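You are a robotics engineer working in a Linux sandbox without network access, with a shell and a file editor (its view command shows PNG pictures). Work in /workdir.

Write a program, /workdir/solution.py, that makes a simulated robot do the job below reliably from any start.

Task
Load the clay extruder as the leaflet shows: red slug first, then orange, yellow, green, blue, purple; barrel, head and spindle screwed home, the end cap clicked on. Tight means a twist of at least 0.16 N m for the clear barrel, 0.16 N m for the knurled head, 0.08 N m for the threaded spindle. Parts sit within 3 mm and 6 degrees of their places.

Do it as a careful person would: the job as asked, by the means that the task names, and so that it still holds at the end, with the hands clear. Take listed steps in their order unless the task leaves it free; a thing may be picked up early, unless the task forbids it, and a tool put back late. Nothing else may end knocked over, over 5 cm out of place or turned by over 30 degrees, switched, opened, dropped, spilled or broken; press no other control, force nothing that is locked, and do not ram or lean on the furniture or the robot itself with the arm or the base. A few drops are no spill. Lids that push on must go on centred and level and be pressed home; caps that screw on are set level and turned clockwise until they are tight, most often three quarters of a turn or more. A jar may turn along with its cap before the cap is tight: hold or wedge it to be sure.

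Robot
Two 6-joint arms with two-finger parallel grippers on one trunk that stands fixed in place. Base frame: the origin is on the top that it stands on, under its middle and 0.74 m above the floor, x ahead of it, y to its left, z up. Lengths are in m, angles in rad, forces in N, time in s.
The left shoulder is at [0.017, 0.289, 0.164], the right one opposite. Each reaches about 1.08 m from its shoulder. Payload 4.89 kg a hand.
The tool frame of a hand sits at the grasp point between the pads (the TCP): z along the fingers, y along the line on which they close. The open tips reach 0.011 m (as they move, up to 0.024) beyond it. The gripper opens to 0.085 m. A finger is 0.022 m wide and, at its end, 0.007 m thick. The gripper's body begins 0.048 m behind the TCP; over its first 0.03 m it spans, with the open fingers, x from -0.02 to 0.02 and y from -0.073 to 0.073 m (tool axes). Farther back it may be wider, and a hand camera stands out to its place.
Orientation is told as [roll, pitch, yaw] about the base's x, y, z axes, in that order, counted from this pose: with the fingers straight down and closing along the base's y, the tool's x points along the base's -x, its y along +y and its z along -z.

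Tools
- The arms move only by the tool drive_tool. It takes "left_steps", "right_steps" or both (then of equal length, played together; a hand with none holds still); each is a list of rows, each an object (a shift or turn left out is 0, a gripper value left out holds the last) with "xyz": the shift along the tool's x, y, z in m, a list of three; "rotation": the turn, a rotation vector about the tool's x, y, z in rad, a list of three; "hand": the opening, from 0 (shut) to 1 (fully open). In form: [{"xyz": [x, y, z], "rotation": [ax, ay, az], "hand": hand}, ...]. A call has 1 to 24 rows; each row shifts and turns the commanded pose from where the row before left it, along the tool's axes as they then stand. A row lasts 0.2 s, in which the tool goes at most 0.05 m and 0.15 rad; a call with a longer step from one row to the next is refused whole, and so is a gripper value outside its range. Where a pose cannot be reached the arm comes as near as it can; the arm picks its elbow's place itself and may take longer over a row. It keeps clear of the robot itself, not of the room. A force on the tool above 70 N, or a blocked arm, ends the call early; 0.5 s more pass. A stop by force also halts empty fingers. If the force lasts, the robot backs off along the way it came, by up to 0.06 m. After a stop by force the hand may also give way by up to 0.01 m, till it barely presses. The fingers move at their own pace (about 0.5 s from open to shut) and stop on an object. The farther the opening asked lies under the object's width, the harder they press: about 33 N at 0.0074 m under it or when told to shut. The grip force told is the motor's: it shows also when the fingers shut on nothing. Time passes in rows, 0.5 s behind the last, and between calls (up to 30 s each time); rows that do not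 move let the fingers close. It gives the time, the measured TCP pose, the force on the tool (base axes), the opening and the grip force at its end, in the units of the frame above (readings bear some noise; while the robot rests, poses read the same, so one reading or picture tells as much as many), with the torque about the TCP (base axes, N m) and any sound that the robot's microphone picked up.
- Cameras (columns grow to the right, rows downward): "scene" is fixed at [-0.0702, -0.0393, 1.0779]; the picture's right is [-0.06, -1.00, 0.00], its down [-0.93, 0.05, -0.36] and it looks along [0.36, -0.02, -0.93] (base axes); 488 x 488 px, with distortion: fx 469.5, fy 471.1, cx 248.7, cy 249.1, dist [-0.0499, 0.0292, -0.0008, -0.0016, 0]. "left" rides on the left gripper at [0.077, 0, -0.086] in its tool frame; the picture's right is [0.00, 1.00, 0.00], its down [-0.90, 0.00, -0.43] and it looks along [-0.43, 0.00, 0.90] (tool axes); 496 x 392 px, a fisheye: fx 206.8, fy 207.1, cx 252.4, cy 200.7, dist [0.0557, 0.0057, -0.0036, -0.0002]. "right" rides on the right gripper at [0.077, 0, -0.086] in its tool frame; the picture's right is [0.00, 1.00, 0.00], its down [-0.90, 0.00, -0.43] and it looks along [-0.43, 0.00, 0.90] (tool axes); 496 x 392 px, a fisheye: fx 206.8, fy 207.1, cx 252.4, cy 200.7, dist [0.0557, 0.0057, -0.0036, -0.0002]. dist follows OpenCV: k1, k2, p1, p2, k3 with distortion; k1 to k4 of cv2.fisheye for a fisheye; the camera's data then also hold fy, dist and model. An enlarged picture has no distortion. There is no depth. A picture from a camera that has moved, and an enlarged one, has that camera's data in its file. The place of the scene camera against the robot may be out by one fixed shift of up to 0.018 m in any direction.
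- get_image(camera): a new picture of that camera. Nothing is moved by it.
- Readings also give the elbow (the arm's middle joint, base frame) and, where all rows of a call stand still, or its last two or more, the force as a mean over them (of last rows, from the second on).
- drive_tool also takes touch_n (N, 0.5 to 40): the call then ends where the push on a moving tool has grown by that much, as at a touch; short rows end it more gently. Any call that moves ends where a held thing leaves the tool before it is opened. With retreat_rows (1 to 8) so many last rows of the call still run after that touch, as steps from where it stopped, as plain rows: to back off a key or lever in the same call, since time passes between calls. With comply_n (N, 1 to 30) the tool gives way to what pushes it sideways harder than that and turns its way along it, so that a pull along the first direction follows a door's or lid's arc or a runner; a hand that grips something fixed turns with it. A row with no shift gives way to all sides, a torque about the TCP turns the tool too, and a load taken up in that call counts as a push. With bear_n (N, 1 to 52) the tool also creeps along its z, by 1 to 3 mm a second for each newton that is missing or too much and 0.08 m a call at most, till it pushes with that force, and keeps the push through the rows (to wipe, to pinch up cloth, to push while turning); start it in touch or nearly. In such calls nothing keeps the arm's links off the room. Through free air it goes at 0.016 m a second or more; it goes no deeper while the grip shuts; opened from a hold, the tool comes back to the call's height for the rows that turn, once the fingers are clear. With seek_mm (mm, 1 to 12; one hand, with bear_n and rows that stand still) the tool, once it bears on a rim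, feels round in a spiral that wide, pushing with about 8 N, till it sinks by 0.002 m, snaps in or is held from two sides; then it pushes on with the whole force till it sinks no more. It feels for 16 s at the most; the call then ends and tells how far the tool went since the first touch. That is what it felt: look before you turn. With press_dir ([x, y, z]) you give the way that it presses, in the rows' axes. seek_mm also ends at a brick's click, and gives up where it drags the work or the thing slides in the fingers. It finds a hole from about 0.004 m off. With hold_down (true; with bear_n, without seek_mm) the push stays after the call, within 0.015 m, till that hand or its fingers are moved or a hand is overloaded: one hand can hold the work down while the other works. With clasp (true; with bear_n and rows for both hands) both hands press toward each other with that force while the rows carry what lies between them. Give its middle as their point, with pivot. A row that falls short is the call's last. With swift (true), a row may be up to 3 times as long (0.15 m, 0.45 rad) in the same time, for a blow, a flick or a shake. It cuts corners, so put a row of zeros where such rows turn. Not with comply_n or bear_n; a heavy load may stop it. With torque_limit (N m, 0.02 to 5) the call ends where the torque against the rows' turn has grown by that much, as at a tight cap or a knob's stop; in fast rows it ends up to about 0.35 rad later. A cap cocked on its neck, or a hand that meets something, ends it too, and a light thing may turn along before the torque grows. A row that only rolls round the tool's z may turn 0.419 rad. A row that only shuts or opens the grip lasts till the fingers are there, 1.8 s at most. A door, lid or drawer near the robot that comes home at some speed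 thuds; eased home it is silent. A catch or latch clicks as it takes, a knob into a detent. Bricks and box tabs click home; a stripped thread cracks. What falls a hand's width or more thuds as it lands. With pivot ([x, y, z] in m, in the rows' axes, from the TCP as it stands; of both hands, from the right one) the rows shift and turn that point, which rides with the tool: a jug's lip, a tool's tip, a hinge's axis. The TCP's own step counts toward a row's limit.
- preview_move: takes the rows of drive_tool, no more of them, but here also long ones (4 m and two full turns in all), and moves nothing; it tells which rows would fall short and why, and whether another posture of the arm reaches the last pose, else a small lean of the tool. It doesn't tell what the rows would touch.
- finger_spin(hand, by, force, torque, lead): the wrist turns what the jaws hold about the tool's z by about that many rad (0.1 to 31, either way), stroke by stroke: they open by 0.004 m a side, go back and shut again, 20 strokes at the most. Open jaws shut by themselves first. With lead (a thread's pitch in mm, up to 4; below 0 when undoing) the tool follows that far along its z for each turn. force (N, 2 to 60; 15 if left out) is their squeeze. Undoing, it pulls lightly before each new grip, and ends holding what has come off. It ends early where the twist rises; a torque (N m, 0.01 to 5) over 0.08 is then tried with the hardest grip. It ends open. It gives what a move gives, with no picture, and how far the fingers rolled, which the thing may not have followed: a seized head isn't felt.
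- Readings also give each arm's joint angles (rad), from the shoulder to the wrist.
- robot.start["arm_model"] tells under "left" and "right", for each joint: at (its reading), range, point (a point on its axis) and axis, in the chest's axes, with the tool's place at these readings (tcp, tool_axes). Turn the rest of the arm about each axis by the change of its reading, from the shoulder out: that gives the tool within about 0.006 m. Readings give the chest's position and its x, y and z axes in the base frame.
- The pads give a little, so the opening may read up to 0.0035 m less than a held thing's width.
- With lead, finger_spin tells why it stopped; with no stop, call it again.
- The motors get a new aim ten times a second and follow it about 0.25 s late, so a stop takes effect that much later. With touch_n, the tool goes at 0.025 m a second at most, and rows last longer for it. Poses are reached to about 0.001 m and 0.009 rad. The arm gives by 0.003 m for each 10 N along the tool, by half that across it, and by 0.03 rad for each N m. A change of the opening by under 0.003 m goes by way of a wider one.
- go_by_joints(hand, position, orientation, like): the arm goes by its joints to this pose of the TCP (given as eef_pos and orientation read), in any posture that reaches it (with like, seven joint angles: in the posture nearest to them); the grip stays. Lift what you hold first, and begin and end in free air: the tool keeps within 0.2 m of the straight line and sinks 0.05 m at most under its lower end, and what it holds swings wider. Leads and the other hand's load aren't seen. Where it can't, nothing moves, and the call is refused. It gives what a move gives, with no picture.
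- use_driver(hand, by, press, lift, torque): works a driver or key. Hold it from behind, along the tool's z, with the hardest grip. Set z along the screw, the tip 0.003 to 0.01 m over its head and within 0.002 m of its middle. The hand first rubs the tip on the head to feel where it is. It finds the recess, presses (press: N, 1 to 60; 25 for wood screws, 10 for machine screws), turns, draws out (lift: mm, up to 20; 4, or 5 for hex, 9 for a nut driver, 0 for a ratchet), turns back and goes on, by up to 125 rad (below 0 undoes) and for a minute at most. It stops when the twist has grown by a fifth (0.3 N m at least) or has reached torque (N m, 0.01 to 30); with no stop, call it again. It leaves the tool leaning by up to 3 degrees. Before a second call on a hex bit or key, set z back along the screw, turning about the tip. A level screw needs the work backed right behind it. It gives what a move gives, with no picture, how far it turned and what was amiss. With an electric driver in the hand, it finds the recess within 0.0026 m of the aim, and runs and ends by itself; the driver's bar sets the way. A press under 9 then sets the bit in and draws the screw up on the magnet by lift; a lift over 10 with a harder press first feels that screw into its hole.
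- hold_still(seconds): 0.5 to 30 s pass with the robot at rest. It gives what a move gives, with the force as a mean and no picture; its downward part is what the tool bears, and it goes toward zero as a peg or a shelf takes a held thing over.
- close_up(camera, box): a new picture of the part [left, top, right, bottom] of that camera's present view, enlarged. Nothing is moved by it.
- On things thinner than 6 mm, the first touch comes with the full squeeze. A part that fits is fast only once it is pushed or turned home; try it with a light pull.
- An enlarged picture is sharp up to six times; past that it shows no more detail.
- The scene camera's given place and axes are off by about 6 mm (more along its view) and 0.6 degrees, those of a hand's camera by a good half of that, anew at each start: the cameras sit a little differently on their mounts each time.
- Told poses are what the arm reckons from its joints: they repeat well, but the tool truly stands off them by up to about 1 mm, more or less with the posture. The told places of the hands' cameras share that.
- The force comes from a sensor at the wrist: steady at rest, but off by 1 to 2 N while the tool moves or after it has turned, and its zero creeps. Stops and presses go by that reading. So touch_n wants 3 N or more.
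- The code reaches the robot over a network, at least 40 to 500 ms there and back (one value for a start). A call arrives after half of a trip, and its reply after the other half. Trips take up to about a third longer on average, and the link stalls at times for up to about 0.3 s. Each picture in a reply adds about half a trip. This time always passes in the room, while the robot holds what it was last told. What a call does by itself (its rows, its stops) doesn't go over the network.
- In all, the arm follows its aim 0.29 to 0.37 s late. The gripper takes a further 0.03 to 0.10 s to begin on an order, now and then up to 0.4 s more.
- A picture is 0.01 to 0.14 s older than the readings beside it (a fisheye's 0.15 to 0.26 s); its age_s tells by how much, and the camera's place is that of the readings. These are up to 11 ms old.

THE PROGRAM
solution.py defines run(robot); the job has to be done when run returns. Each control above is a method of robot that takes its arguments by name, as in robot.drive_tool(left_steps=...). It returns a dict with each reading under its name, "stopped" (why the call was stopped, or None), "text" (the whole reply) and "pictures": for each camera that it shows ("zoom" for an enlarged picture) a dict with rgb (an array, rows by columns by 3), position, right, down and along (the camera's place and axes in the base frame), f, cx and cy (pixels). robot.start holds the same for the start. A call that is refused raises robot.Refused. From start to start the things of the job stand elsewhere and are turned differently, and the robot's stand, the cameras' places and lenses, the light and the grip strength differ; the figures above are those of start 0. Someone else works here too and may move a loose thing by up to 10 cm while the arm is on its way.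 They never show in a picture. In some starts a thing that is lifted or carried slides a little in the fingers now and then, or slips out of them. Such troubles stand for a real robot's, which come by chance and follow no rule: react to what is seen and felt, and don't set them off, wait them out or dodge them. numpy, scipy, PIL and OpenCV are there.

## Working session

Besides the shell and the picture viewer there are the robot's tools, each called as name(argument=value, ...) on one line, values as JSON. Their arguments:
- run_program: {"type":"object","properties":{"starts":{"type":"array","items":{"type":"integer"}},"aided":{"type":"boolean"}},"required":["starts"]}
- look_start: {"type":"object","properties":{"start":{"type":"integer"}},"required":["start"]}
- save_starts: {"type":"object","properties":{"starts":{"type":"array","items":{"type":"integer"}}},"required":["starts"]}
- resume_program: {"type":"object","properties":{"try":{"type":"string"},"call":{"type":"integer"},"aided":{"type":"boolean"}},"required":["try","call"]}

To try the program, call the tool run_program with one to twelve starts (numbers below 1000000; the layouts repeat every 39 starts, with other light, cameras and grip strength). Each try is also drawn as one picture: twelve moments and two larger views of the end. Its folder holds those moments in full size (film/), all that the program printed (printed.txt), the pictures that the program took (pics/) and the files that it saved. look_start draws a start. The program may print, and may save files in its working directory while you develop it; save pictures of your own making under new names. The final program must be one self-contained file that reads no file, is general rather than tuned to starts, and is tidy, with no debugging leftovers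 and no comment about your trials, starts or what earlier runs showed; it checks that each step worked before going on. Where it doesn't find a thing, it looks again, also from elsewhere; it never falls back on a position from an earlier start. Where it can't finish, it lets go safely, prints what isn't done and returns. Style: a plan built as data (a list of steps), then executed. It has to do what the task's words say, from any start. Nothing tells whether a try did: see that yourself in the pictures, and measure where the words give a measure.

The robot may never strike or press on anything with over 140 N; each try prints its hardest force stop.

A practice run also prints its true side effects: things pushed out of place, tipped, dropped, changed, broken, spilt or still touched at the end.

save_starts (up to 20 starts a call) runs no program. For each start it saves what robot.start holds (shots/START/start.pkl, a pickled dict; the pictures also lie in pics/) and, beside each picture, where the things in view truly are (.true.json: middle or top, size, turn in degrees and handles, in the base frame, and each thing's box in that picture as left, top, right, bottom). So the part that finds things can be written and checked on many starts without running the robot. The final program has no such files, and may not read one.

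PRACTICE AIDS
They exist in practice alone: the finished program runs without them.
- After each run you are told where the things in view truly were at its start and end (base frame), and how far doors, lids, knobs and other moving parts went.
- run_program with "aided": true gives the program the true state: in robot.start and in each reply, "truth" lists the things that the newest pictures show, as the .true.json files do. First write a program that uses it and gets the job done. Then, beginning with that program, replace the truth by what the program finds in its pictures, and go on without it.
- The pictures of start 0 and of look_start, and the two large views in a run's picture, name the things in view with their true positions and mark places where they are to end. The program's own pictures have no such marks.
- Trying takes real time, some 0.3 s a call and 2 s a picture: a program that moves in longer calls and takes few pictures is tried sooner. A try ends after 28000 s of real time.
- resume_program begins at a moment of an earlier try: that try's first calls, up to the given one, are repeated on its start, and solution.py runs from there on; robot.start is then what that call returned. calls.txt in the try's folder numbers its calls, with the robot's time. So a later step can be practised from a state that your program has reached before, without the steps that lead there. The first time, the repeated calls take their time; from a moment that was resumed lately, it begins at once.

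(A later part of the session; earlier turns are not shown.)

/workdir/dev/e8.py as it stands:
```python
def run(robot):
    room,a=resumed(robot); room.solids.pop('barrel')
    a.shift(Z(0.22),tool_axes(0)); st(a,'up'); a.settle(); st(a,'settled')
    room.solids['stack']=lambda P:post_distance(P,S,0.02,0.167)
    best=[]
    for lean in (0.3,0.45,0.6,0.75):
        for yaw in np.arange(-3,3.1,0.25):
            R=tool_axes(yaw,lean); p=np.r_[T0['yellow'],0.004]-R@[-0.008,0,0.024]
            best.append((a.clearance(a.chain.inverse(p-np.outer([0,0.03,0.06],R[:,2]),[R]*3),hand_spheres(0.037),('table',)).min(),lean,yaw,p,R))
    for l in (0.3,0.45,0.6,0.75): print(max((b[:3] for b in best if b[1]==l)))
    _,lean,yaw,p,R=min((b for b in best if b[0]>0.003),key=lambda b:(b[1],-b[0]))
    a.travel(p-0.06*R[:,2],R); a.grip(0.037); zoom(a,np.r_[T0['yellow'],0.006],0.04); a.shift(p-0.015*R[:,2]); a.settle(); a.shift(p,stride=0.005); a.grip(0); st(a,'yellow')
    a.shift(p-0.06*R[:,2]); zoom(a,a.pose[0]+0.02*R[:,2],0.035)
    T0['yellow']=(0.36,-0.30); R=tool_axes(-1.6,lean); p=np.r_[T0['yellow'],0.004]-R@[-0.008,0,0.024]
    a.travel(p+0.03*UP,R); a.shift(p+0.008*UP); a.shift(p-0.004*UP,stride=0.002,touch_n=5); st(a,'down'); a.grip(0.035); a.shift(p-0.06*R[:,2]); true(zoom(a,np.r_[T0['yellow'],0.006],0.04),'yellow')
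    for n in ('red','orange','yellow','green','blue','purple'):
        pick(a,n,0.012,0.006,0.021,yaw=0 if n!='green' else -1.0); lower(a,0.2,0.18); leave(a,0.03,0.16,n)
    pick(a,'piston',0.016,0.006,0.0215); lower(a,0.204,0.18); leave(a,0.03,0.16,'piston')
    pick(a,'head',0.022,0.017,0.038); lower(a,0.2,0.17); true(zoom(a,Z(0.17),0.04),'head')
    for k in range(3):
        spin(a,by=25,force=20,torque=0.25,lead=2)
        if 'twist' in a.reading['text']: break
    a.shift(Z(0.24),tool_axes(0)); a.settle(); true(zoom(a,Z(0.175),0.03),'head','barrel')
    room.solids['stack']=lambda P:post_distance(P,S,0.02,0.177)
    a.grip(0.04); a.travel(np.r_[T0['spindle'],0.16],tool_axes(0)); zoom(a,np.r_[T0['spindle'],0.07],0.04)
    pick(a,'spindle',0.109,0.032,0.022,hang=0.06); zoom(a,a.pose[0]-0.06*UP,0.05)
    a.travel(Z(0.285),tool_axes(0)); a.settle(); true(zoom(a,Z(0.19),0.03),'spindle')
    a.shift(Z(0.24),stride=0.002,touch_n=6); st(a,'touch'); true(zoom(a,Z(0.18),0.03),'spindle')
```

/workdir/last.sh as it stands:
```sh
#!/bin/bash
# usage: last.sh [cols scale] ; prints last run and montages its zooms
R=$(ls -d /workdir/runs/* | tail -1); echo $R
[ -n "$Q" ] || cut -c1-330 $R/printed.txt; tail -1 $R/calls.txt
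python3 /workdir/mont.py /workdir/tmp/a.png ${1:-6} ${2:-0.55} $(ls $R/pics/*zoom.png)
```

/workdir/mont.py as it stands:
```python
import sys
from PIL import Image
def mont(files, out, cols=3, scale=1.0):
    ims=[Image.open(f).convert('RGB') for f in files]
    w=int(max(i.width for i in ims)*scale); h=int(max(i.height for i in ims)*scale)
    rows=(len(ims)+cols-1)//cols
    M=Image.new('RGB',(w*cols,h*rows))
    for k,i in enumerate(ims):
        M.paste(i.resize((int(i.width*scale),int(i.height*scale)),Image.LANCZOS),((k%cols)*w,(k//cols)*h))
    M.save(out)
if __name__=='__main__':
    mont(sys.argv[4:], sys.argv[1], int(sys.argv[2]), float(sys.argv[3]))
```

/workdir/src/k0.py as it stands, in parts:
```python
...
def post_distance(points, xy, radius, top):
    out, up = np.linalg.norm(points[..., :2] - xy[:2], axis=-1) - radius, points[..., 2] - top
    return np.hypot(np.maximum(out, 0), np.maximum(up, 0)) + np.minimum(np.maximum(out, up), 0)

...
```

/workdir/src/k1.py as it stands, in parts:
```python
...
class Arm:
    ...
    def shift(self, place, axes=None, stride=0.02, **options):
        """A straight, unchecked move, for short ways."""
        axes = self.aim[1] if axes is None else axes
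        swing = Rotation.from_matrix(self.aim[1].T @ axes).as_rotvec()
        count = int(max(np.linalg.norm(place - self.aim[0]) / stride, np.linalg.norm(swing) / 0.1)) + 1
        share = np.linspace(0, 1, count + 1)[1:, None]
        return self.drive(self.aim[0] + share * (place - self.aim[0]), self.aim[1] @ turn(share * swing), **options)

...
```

resume_program(try="011_start0", call=53, aided=true)

```text
start 0: the program crashed; ended at 292 s after 90 calls; force stops 0; side effects: none; picture: runs/012_start0/film.png
truly, at the start (base frame, m): brass die middle [0.221, 0.259, 0.006], turned 63.0 degrees; seal ring middle [0.362, 0.103, 0.004], turned -172.0 degrees; red clay slug middle [0.316, -0.115, 0.006], turned -15.0 degrees; orange clay slug middle [0.211, 0.064, 0.006], turned -71.0 degrees; yellow clay slug middle [0.07, -0.263, 0.006], turned 34.0 degrees; green clay slug middle [0.106, -0.088, 0.006], turned 66.0 degrees; blue clay slug middle [0.326, -0.054, 0.006], turned -92.0 degrees; purple clay slug middle [0.327, 0.038, 0.006], turned -13.0 degrees; white piston middle [0.308, 0.2, 0.008], turned 56.0 degrees; hand wheel middle [0.324, -0.379, 0.006], turned 117.0 degrees; clear barrel middle [0.135, 0.132, 0.056], turned 0.0 degrees; knurled head middle [0.319, 0.334, 0.011], turned 106.0 degrees; threaded spindle middle [0.298, -0.217, 0.058], turned -65.0 degrees; teal end cap middle [0.148, -0.066, 0.008], turned -61.0 degrees; extruder leaflet middle [0.513, -0.102, 0.133], turned -92.0 degrees
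truly, at the end (base frame, m): brass die middle [0.21, -0.05, 0.065], turned 63.0 degrees; red clay slug middle [0.21, -0.05, 0.076], turned -9.0 degrees; orange clay slug middle [0.21, -0.05, 0.088], turned -66.0 degrees; yellow clay slug middle [0.21, -0.05, 0.1], turned -171.0 degrees; green clay slug middle [0.211, -0.05, 0.112], turned 120.0 degrees; blue clay slug middle [0.326, -0.054, 0.006], turned -92.0 degrees; purple clay slug middle [0.327, 0.038, 0.006], turned -13.0 degrees; white piston middle [0.308, 0.2, 0.008], turned 56.0 degrees; hand wheel middle [0.324, -0.379, 0.006], turned 117.0 degrees; clear barrel middle [0.21, -0.05, 0.108], turned 1.0 degrees; knurled head middle [0.319, 0.334, 0.011], turned 106.0 degrees; threaded spindle middle [0.298, -0.217, 0.058], turned -65.0 degrees; teal end cap middle [0.148, -0.066, 0.008], turned -61.0 degrees; drilled pine block middle [0.298, -0.217, 0.018], turned -65.0 degrees; white glazed tile middle [0.18, -0.25, 0.003], turned -90.0 degrees; extruder leaflet middle [0.513, -0.102, 0.133], turned -92.0 degrees
0.3049  0.0293] [0.009, 0.449, -1.594] F [0.1, -0.4, 0.7] Tz -0.01 op 0.0211 stopped in row 6 : TOUCH; 
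   TRUE yellow clay slug [0.361, -0.303, 0.006] -172.0 0 [0.0, 0.012]
got red [ 0.3166 -0.1146  0.0293] [-0.003, -0.004, 0.0] F [1.1, 0.4, 1.0] Tz -0.02 op 0.0211 
over    [ 0.2111 -0.0506  0.2   ] [-0.003, -0.004, 0.0] F [0.4, 0.0, 1.3] Tz -0.02 op 0.0211 
touch   [ 0.211  -0.0501  0.1873] [-0.003, -0.004, 0.0] F [-0.6, -0.1, 0.3] Tz -0.02 op 0.0211 stopped in row 9 : TOUCH; 
   TRUE red clay slug [0.21, -0.05, 0.08] -10.0 21 [0.069, 0.09]
got orange [0.2109 0.0638 0.0298] [-0.004, -0.003, 0.0] F [-0.1, 0.4, 0.4] Tz 0.0 op 0.0211 
over    [ 0.2103 -0.0506  0.2   ] [-0.004, -0.003, 0.0] F [0.0, 0.4, -0.7] Tz 0.0 op 0.0211 
touch   [ 0.2104 -0.0498  0.1873] [-0.004, -0.003, 0.0] F [-0.1, -0.6, 0.6] Tz 0.01 op 0.0211 stopped in row 10 : TOUCH; 
   TRUE orange clay slug [0.21, -0.05, 0.088] -66.0 0 [0.082, 0.094]
got yellow [ 0.3595 -0.3002  0.0304] [-0.004, -0.002, 0.0] F [-0.6, -0.7, 0.5] Tz 0.01 op 0.0211 
over    [ 0.211  -0.051   0.2001] [-0.004, -0.002, 0.0] F [-0.4, 0.0, 0.1] Tz 0.03 op 0.0211 
touch   [ 0.2104 -0.0505  0.192 ] [-0.004, -0.002, 0.0] F [-0.6, 0.2, 0.9] Tz -0.01 op 0.0211 stopped in row 8 : TOUCH; 
   TRUE yellow clay slug [0.209, -0.049, 0.1] -170.0 0 [0.094, 0.106]
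got green [ 0.1061 -0.0885  0.0302] [0.0, -0.005, -0.997] F [0.2, -0.1, 0.8] Tz -0.01 op 0.0211 
over    [ 0.2103 -0.0506  0.1998] [-0.004, -0.007, 0.0] F [0.2, 0.5, 1.0] Tz -0.03 op 0.0211 
touch   [ 0.2109 -0.0502  0.1873] [-0.004, -0.007, 0.0] F [0.5, 0.2, 0.4] Tz 0.01 op 0.0211 stopped in row 10 : TOUCH; 
   TRUE green clay slug [0.211, -0.05, 0.112] 120.0 0 [0.106, 0.118]
Traceback (most recent call last):
  File "solution.py", line 359, in run
    pick(a,n,0.012,0.006,0.021,yaw=0 if n!='green' else -1.0); lower(a,0.2,0.18); leave(a,0.03,0.16,n)
    ~~~~^^^^^^^^^^^^^^^^^^^^^^^^^^^^^^^^^^^^^^^^^^^^^^^^^^^^^
  File "solution.py", line 330, in pick
    a.travel(p+UP*0.06,tool_axes(yaw)); a.grip(dia+0.016); a.shift(p+UP*0.015); a.settle(); a.shift(p,stride=0.005); a.grip(0); st(a,'got '+n)
    ~~~~~~~~^^^^^^^^^^^^^^^^^^^^^^^^^^
  File "solution.py", line 279, in travel
    raise Trouble('no clear way for the arm')
<run_path>.Trouble: no clear way for the arm
```

```bash
cd /workdir; tail -3 runs/012_start0/calls.txt; head -9 runs/012_start0/printed.txt | cut -c1-200; python3 - <<'EOF'
s=open('/workdir/dev/e8.py').read()
i=s.index("    a.shift(Z(0.22)"); j=s.index("    for n in ('red'")
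s=s[:i]+"    room.solids['stack']=lambda P:post_distance(P,S,0.02,0.167)\n"+s[j:]
s=s.replace("('red','orange','yellow','green','blue','purple')","('blue','purple')").replace("yaw=0 if n!='green' else -1.0","yaw=-1.0")
open('/workdir/dev/e9.py','w').write(s)
EOF
cat src/k0.py src/k1.py dev/mech.py dev/e9.py > solution.py
```

```text
141 290.2 s drive_tool
142 291.6 s drive_tool
143 291.7 s close_up
up      [ 0.2099 -0.0508  0.2195] [0.0, -0.009, 0.0] F [-0.4, -0.2, -0.3] Tz 0.02 op 0.0419 
settled [ 0.2109 -0.0509  0.2195] [-0.002, -0.007, 0.002] F [-0.2, 0.4, -0.4] Tz 0.04 op 0.0419 
(np.float64(-0.043652296501982754), 0.3, np.float64(1.25))
(np.float64(0.0106592495672517), 0.45, np.float64(2.0))
(np.float64(0.026754943715502855), 0.6, np.float64(2.0))
(np.float64(0.03956055316869392), 0.75, np.float64(1.5))
yellow  [ 0.0691 -0.2608  0.0293] [-0.002, 0.455, 1.994] F [0.1, -0.8, 2.3] Tz -0.06 op 0.0211 
down    [ 0.3608 -0.3049  0.0293] [0.009, 0.449, -1.594] F [0.1, -0.4, 0.7] Tz -0.01 op 0.0211 stopped in row 6 : TOUCH; 
   TRUE yellow clay slug [0.361, -0.303, 0.006] -172.0 0 [0.0, 0.012]
```

resume_program(try="012_start0", call=142, aided=true)

```text
start 0: the program ran to its end; ended at 497 s after 92 calls; force stops 0; side effects: extruder spindle is still touched; picture: runs/013_start0/film.png
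truly, at the start (base frame, m): brass die middle [0.221, 0.259, 0.006], turned 63.0 degrees; seal ring middle [0.362, 0.103, 0.004], turned -172.0 degrees; red clay slug middle [0.316, -0.115, 0.006], turned -15.0 degrees; orange clay slug middle [0.211, 0.064, 0.006], turned -71.0 degrees; yellow clay slug middle [0.07, -0.263, 0.006], turned 34.0 degrees; green clay slug middle [0.106, -0.088, 0.006], turned 66.0 degrees; blue clay slug middle [0.326, -0.054, 0.006], turned -92.0 degrees; purple clay slug middle [0.327, 0.038, 0.006], turned -13.0 degrees; white piston middle [0.308, 0.2, 0.008], turned 56.0 degrees; hand wheel middle [0.324, -0.379, 0.006], turned 117.0 degrees; clear barrel middle [0.135, 0.132, 0.056], turned 0.0 degrees; knurled head middle [0.319, 0.334, 0.011], turned 106.0 degrees; threaded spindle middle [0.298, -0.217, 0.058], turned -65.0 degrees; teal end cap middle [0.148, -0.066, 0.008], turned -61.0 degrees; extruder leaflet middle [0.513, -0.102, 0.133], turned -92.0 degrees
truly, at the end (base frame, m): orange clay slug middle [0.21, -0.05, 0.088], turned -66.0 degrees; yellow clay slug middle [0.21, -0.049, 0.1], turned -171.0 degrees; green clay slug middle [0.211, -0.05, 0.112], turned 120.0 degrees; blue clay slug middle [0.21, -0.05, 0.124], turned -32.0 degrees; hand wheel middle [0.324, -0.379, 0.006], turned 117.0 degrees; clear barrel middle [0.21, -0.05, 0.108], turned 0.0 degrees; knurled head middle [0.21, -0.05, 0.164], turned 106.0 degrees; threaded spindle middle [0.21, -0.05, 0.222], turned -65.0 degrees; teal end cap middle [0.148, -0.066, 0.008], turned -61.0 degrees; drilled pine block middle [0.298, -0.217, 0.018], turned -65.0 degrees; white glazed tile middle [0.18, -0.25, 0.003], turned -90.0 degrees; extruder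 leaflet middle [0.513, -0.102, 0.133], turned -92.0 degrees
got blue [ 0.3266 -0.0539  0.0304] [0.0, -0.002, -0.999] F [-0.5, -0.7, -0.1] Tz 0.03 op 0.0211 
over    [ 0.2105 -0.0502  0.2005] [0.0, 0.004, 0.003] F [-0.6, -0.7, -0.1] Tz 0.01 op 0.0211 
touch   [ 0.2104 -0.0502  0.1874] [0.0, 0.004, 0.003] F [-0.1, 0.2, 0.4] Tz 0.0 op 0.0211 stopped in row 10 : TOUCH; 
   TRUE blue clay slug [0.21, -0.051, 0.124] -32.0 0 [0.118, 0.13]
got purple [0.3273 0.0382 0.0301] [-0.007, -0.002, -1.002] F [0.4, 0.0, 0.0] Tz 0.05 op 0.0211 
over    [ 0.2104 -0.0503  0.2005] [-0.005, 0.004, -0.003] F [0.0, 0.2, -0.6] Tz -0.02 op 0.0211 
touch   [ 0.2108 -0.0501  0.1873] [-0.004, 0.004, -0.003] F [0.5, -0.4, 1.1] Tz 0.02 op 0.0211 stopped in row 11 : TOUCH; 
   TRUE purple clay slug [0.21, -0.05, 0.136] 45.0 0 [0.13, 0.142]
got piston [0.3075 0.2001 0.0343] [-0.004, 0.004, -0.003] F [0.4, -0.2, 1.1] Tz 0.02 op 0.0218 
over    [ 0.2111 -0.0503  0.2039] [-0.004, 0.004, -0.003] F [1.0, -0.4, 0.2] Tz 0.03 op 0.0218 
touch   [ 0.2109 -0.0501  0.1966] [-0.004, 0.004, -0.003] F [-1.8, 0.5, 0.1] Tz -0.01 op 0.0218 stopped in row 7 : TOUCH; 
   TRUE white piston [0.21, -0.05, 0.15] 68.0 0 [0.142, 0.158]
got head [0.3193 0.3337 0.0273] [-0.004, 0.005, -0.003] F [-0.2, -0.3, -0.2] Tz -0.02 op 0.0371 
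over    [ 0.2109 -0.05    0.2005] [-0.004, 0.004, -0.003] F [-0.3, -0.1, -0.7] Tz -0.03 op 0.0371 
touch   [ 0.2107 -0.0494  0.1872] [-0.004, 0.005, -0.003] F [-0.2, 0.3, -0.3] Tz 0.01 op 0.0371 stopped in row 9 : TOUCH; 
   TRUE knurled head [0.21, -0.05, 0.17] 107.0 0 [0.159, 0.181]
spin    [ 0.2101 -0.0498  0.1812] [0.005, -0.002, -1.744] F [0.0, -0.2, 0.3] Tz 0.04 op 0.0557 fingers rolled: 17.453 | strokes: 7
     t 453.7 2.59
spin    [ 0.2099 -0.0496  0.181 ] [0.0, -0.003, -0.056] F [0.2, 0.4, -0.4] Tz -0.01 op 0.0557 fingers rolled: 1.414 | strokes: 3 | stopped: the twist at the wrist rose to the torque asked for
     t 477.0 0.902
   TRUE clear barrel [0.21, -0.05, 0.108] 0.0 0 [0.052, 0.163]
   TRUE knurled head [0.21, -0.05, 0.164] 106.0 0 [0.153, 0.175]
got spindle [ 0.2985 -0.2167  0.1013] [0.0, 0.0, 0.0] F [-0.8, 0.4, 0.2] Tz 0.0 op 0.0218 
   TRUE threaded spindle [0.21, -0.051, 0.242] -65.0 0 [0.19, 0.293]
touch   [ 0.2105 -0.05    0.2658] [0.003, 0.002, 0.0] F [-0.4, 0.7, 0.5] Tz 0.0 op 0.0218 stopped in row 12 : TOUCH; 
   TRUE threaded spindle [0.21, -0.05, 0.222] -65.0 0 [0.171, 0.274]
```

```bash
cd /workdir; R=$(ls -d runs/* | tail -1); grep -A1 -E 'spin |head' $R/printed.txt | cut -c1-220 | head -12; Q=1 ./last.sh; python3 mont.py tmp/a.png 4 0.7 $(ls $R/pics/*zoom.png | tail -8); tail -3 $R/calls.txt
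```

```text
got head [0.3193 0.3337 0.0273] [-0.004, 0.005, -0.003] F [-0.2, -0.3, -0.2] Tz -0.02 op 0.0371 
over    [ 0.2109 -0.05    0.2005] [-0.004, 0.004, -0.003] F [-0.3, -0.1, -0.7] Tz -0.03 op 0.0371 
--
   TRUE knurled head [0.21, -0.05, 0.17] 107.0 0 [0.159, 0.181]
spin    [ 0.2101 -0.0498  0.1812] [0.005, -0.002, -1.744] F [0.0, -0.2, 0.3] Tz 0.04 op 0.0557 fingers rolled: 17.453 | strokes: 7
     t 453.7 2.59
spin    [ 0.2099 -0.0496  0.181 ] [0.0, -0.003, -0.056] F [0.2, 0.4, -0.4] Tz -0.01 op 0.0557 fingers rolled: 1.414 | strokes: 3 | stopped: the twist at the wrist rose to the torque asked for
     t 477.0 0.902
--
   TRUE knurled head [0.21, -0.05, 0.164] 106.0 0 [0.153, 0.175]
got spindle [ 0.2985 -0.2167  0.1013] [0.0, 0.0, 0.0] F [-0.8, 0.4, 0.2] Tz 0.0 op 0.0218 
/workdir/runs/013_start0
234 497.2 s close_up
232 494.0 s close_up
233 497.1 s drive_tool
234 497.2 s close_up
```

View /workdir/tmp/a.png

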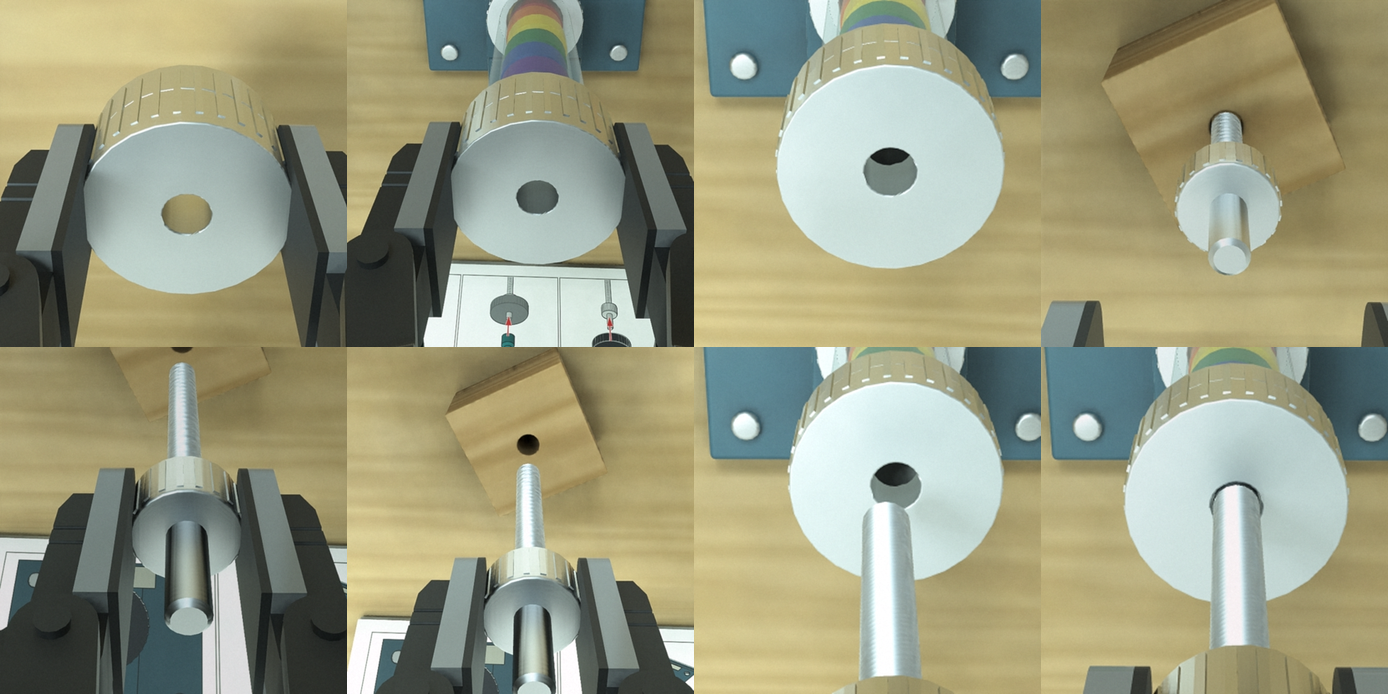

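```bash
cd /workdir && ls && cat src/k0.py
```

```text
dev
last.sh
mont.py
pics
runs
shots
solution.py
src
start0
tmp
import cv2
import numpy as np
from scipy.optimize import least_squares
from scipy.spatial.transform import Rotation
UP = np.array([0.0, 0.0, 1.0])
FINGERS_DOWN = np.diag([-1.0, 1.0, -1.0])
MAX_OPENING = 0.085
CAMERA_IN_TOOL = np.array([0.077, 0.0, -0.086])

def unit(v):
    return v / np.linalg.norm(v, axis=-1, keepdims=True)

def turn(vector):
    return Rotation.from_rotvec(vector).as_matrix()

def tool_axes(yaw, lean=0.0):
    return turn(UP * yaw) @ FINGERS_DOWN @ turn([0.0, lean, 0.0])

def tip_reach(opening):
    return float(np.interp(opening, [0.0, 0.022, 0.038, 0.055, 0.085], [0.024, 0.024, 0.0228, 0.0202, 0.011]))

def hand_spheres(opening):
    """Spheres (x, y, z, radius; tool frame) that cover the gripper and its camera."""
    side, tip = opening / 2, tip_reach(opening)
    finger = [(x, side + 0.004, tip - 0.004, 0.004) for x in (-0.0075, 0.0, 0.0075)]
    finger += [(x, side + 0.006, tip - 0.013, 0.006) for x in (-0.006, 0.006)]
    finger += [(x, side + 0.008, tip - 0.026, 0.008) for x in (-0.005, 0.005)]
    finger += [(0.0, side + 0.014, tip - 0.041, 0.014), (0.0, side + 0.018, tip - 0.056, 0.018),
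               (0.0, 0.046, -0.062, 0.021), (0.0, 0.048, -0.085, 0.022)]
    body = [(0.0, 0.0, -0.072, 0.026), (0.0, 0.0, -0.105, 0.041), (0.0, 0.0, -0.13, 0.042),
            (0.05, 0.0, -0.115, 0.026), (0.08, 0.0, -0.097, 0.028)]
    return np.array(finger + [(x, -y, z, r) for x, y, z, r in finger] + body)

class Chain:
    """Closed-form kinematics of one arm. The left arm is the mirror image of the right one."""

    UPPER, FORE, SHOULDER, ELBOW, OFFSET, WRIST, TOOL = 0.425, 0.392, 0.138, 0.007, 0.134, 0.1, 0.242

    def __init__(self, hand, start):
        model = start['arm_model'][hand]
        self.mirror = np.array([1.0, 1.0 if hand == 'right' else -1.0, 1.0])
        self.base = np.add(model['point'][0], start['chest position'])
        self.limits = np.delete(np.array(model['range']), 2, 0)

    def frames(self, q):
        q = np.atleast_2d(q)
        sin, cos = (lambda a: np.sin(a)[:, None]), (lambda a: np.cos(a)[:, None])
        ahead = cos(q[:, 0]) * [1, 0, 0] + sin(q[:, 0]) * [0, 1, 0]
        across = np.cross(UP, ahead)
        fore, pitch = q[:, 1] + q[:, 2], q[:, 1] + q[:, 2] - q[:, 3]
        elbow = self.ELBOW * across + self.UPPER * (sin(q[:, 1]) * ahead + cos(q[:, 1]) * UP)
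        wrist1 = elbow + self.FORE * (sin(fore) * ahead + cos(fore) * UP)
        wrist2 = wrist1 + (self.OFFSET - self.ELBOW) * across
        link = cos(pitch) * ahead - sin(pitch) * UP
        wrist3 = wrist2 + self.WRIST * link
        z = cos(q[:, 4]) * across - sin(q[:, 4]) * np.cross(link, across)
        x = -cos(q[:, 5]) * link - sin(q[:, 5]) * np.cross(z, link)
        axes = np.stack([x, np.cross(z, x), z], -1) * np.outer(self.mirror, self.mirror)
        points = np.stack([elbow, wrist1, wrist2, wrist3, wrist3 + self.TOOL * z]) * self.mirror + self.base
        return points, across * self.mirror, axes

    def forward(self, q):
        points, _, axes = self.frames(q)
        return points[-1], axes

    def inverse(self, p, axes):
        """Joint angles with the elbow up; NaN where the pose is out of reach."""
        axes = np.reshape(axes, (-1, 3, 3)) * np.outer(self.mirror, self.mirror)
        x, z = axes[..., 0], axes[..., 2]
        dot = lambda a, b: (a * b).sum(-1)
        wrist3 = (np.atleast_2d(p) - self.base) * self.mirror - self.TOOL * z
        with np.errstate(invalid='ignore', divide='ignore'):
            q0 = np.arctan2(wrist3[:, 1], wrist3[:, 0]) - np.arcsin(self.OFFSET / np.hypot(*wrist3[:, :2].T))
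            q0 = (q0 + np.pi) % (2 * np.pi) - np.pi
            ahead = np.stack([np.cos(q0), np.sin(q0), 0 * q0], -1)
            across = np.cross(UP, ahead)
            q4 = np.arccos(dot(z, across))
            pitch = np.arctan2(-dot(z, ahead), -z[..., 2])
            link = np.cos(pitch)[:, None] * ahead - np.sin(pitch)[:, None] * UP
            wrist2 = wrist3 - self.WRIST * link
            out, up = dot(wrist2, ahead), wrist2[:, 2]
            q2 = np.arccos((out ** 2 + up ** 2 - self.UPPER ** 2 - self.FORE ** 2) / (2 * self.UPPER * self.FORE))
            q1 = np.arctan2(out, up) - np.arctan2(self.FORE * np.sin(q2), self.UPPER + self.FORE * np.cos(q2))
            q5 = np.arctan2(-dot(x, np.cross(z, link)), -dot(x, link))
        return np.stack([q0, q1, q2, q1 + q2 - pitch, q4, q5], -1)

    def allows(self, q, spare=0.08):
        inside = ((q > self.limits[:, 0] + spare) & (q < self.limits[:, 1] - spare)).all(-1)
        return inside & (q[..., 2] > 0.35) & (np.sin(q[..., 4]) > 0.35)

    def spheres(self, q, tool):
        """The links as spheres: those up to the elbow, the forearm's, and those from the wrist on."""
        (elbow, wrist1, wrist2, wrist3, tcp), across, axes = self.frames(q)
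        base = np.broadcast_to(self.base, elbow.shape)
        z, shoulder = axes[..., 2], self.SHOULDER * across

        def row(a, b, count, radius):
            centres = a[:, None] + (b - a)[:, None] * np.linspace(0, 1, count)[:, None]
            return np.concatenate([centres, np.full(centres.shape[:2] + (1,), radius)], -1)

        root = [row(base - 0.15 * UP, base - 0.12 * UP, 2, 0.075), row(base - 0.06 * UP, base + 0.03 * UP, 3, 0.062),
                row(base + 0.4 * shoulder, base + 1.15 * shoulder, 4, 0.063),
                row(base + shoulder, elbow + shoulder, 10, 0.054), row(elbow, elbow + 1.1 * shoulder, 4, 0.062)]
        held = np.einsum('nij,kj->nki', axes, tool[:, :3]) + tcp[:, None]
        end = [row(wrist1 - 0.02 * across, wrist2, 5, 0.044), row(wrist2 + 0.2 * (wrist2 - wrist3), wrist3, 4, 0.044),
               row(wrist3 - 0.025 * z, wrist3 + 0.085 * z, 4, 0.044),
               np.concatenate([held, np.broadcast_to(tool[:, 3:], held.shape[:2] + (1,))], -1)]
        return np.concatenate(root, 1), row(elbow, wrist1, 11, 0.042), np.concatenate(end, 1)

def gap_between(a, b):
    """Smallest gap between two sets of spheres, pose by pose."""
    distance = np.linalg.norm(a[..., :, None, :3] - b[..., None, :, :3], axis=-1)
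    return (distance - a[..., :, None, 3] - b[..., None, :, 3]).min((-1, -2))

def box_distance(points, centre, half, yaw=0.0):
    outside = np.abs((points - centre) @ turn(UP * yaw)) - half
    return np.linalg.norm(np.maximum(outside, 0), axis=-1) + np.minimum(outside.max(-1), 0)

def post_distance(points, xy, radius, top):
    out, up = np.linalg.norm(points[..., :2] - xy[:2], axis=-1) - radius, points[..., 2] - top
    return np.hypot(np.maximum(out, 0), np.maximum(up, 0)) + np.minimum(np.maximum(out, up), 0)

def trunk_distance(points):
    mast = unit(np.array([-0.22, 0.0, 1.0]))
    offset = points - 0.1 * UP
    to_mast = np.linalg.norm(offset - np.maximum(offset @ mast, 0)[..., None] * mast, axis=-1) - 0.02
    return np.minimum.reduce([to_mast, post_distance(points, np.zeros(2), 0.051, 0.09),
                              box_distance(points, [-0.018, 0.0, 0.097], [0.096, 0.03, 0.013])])
```

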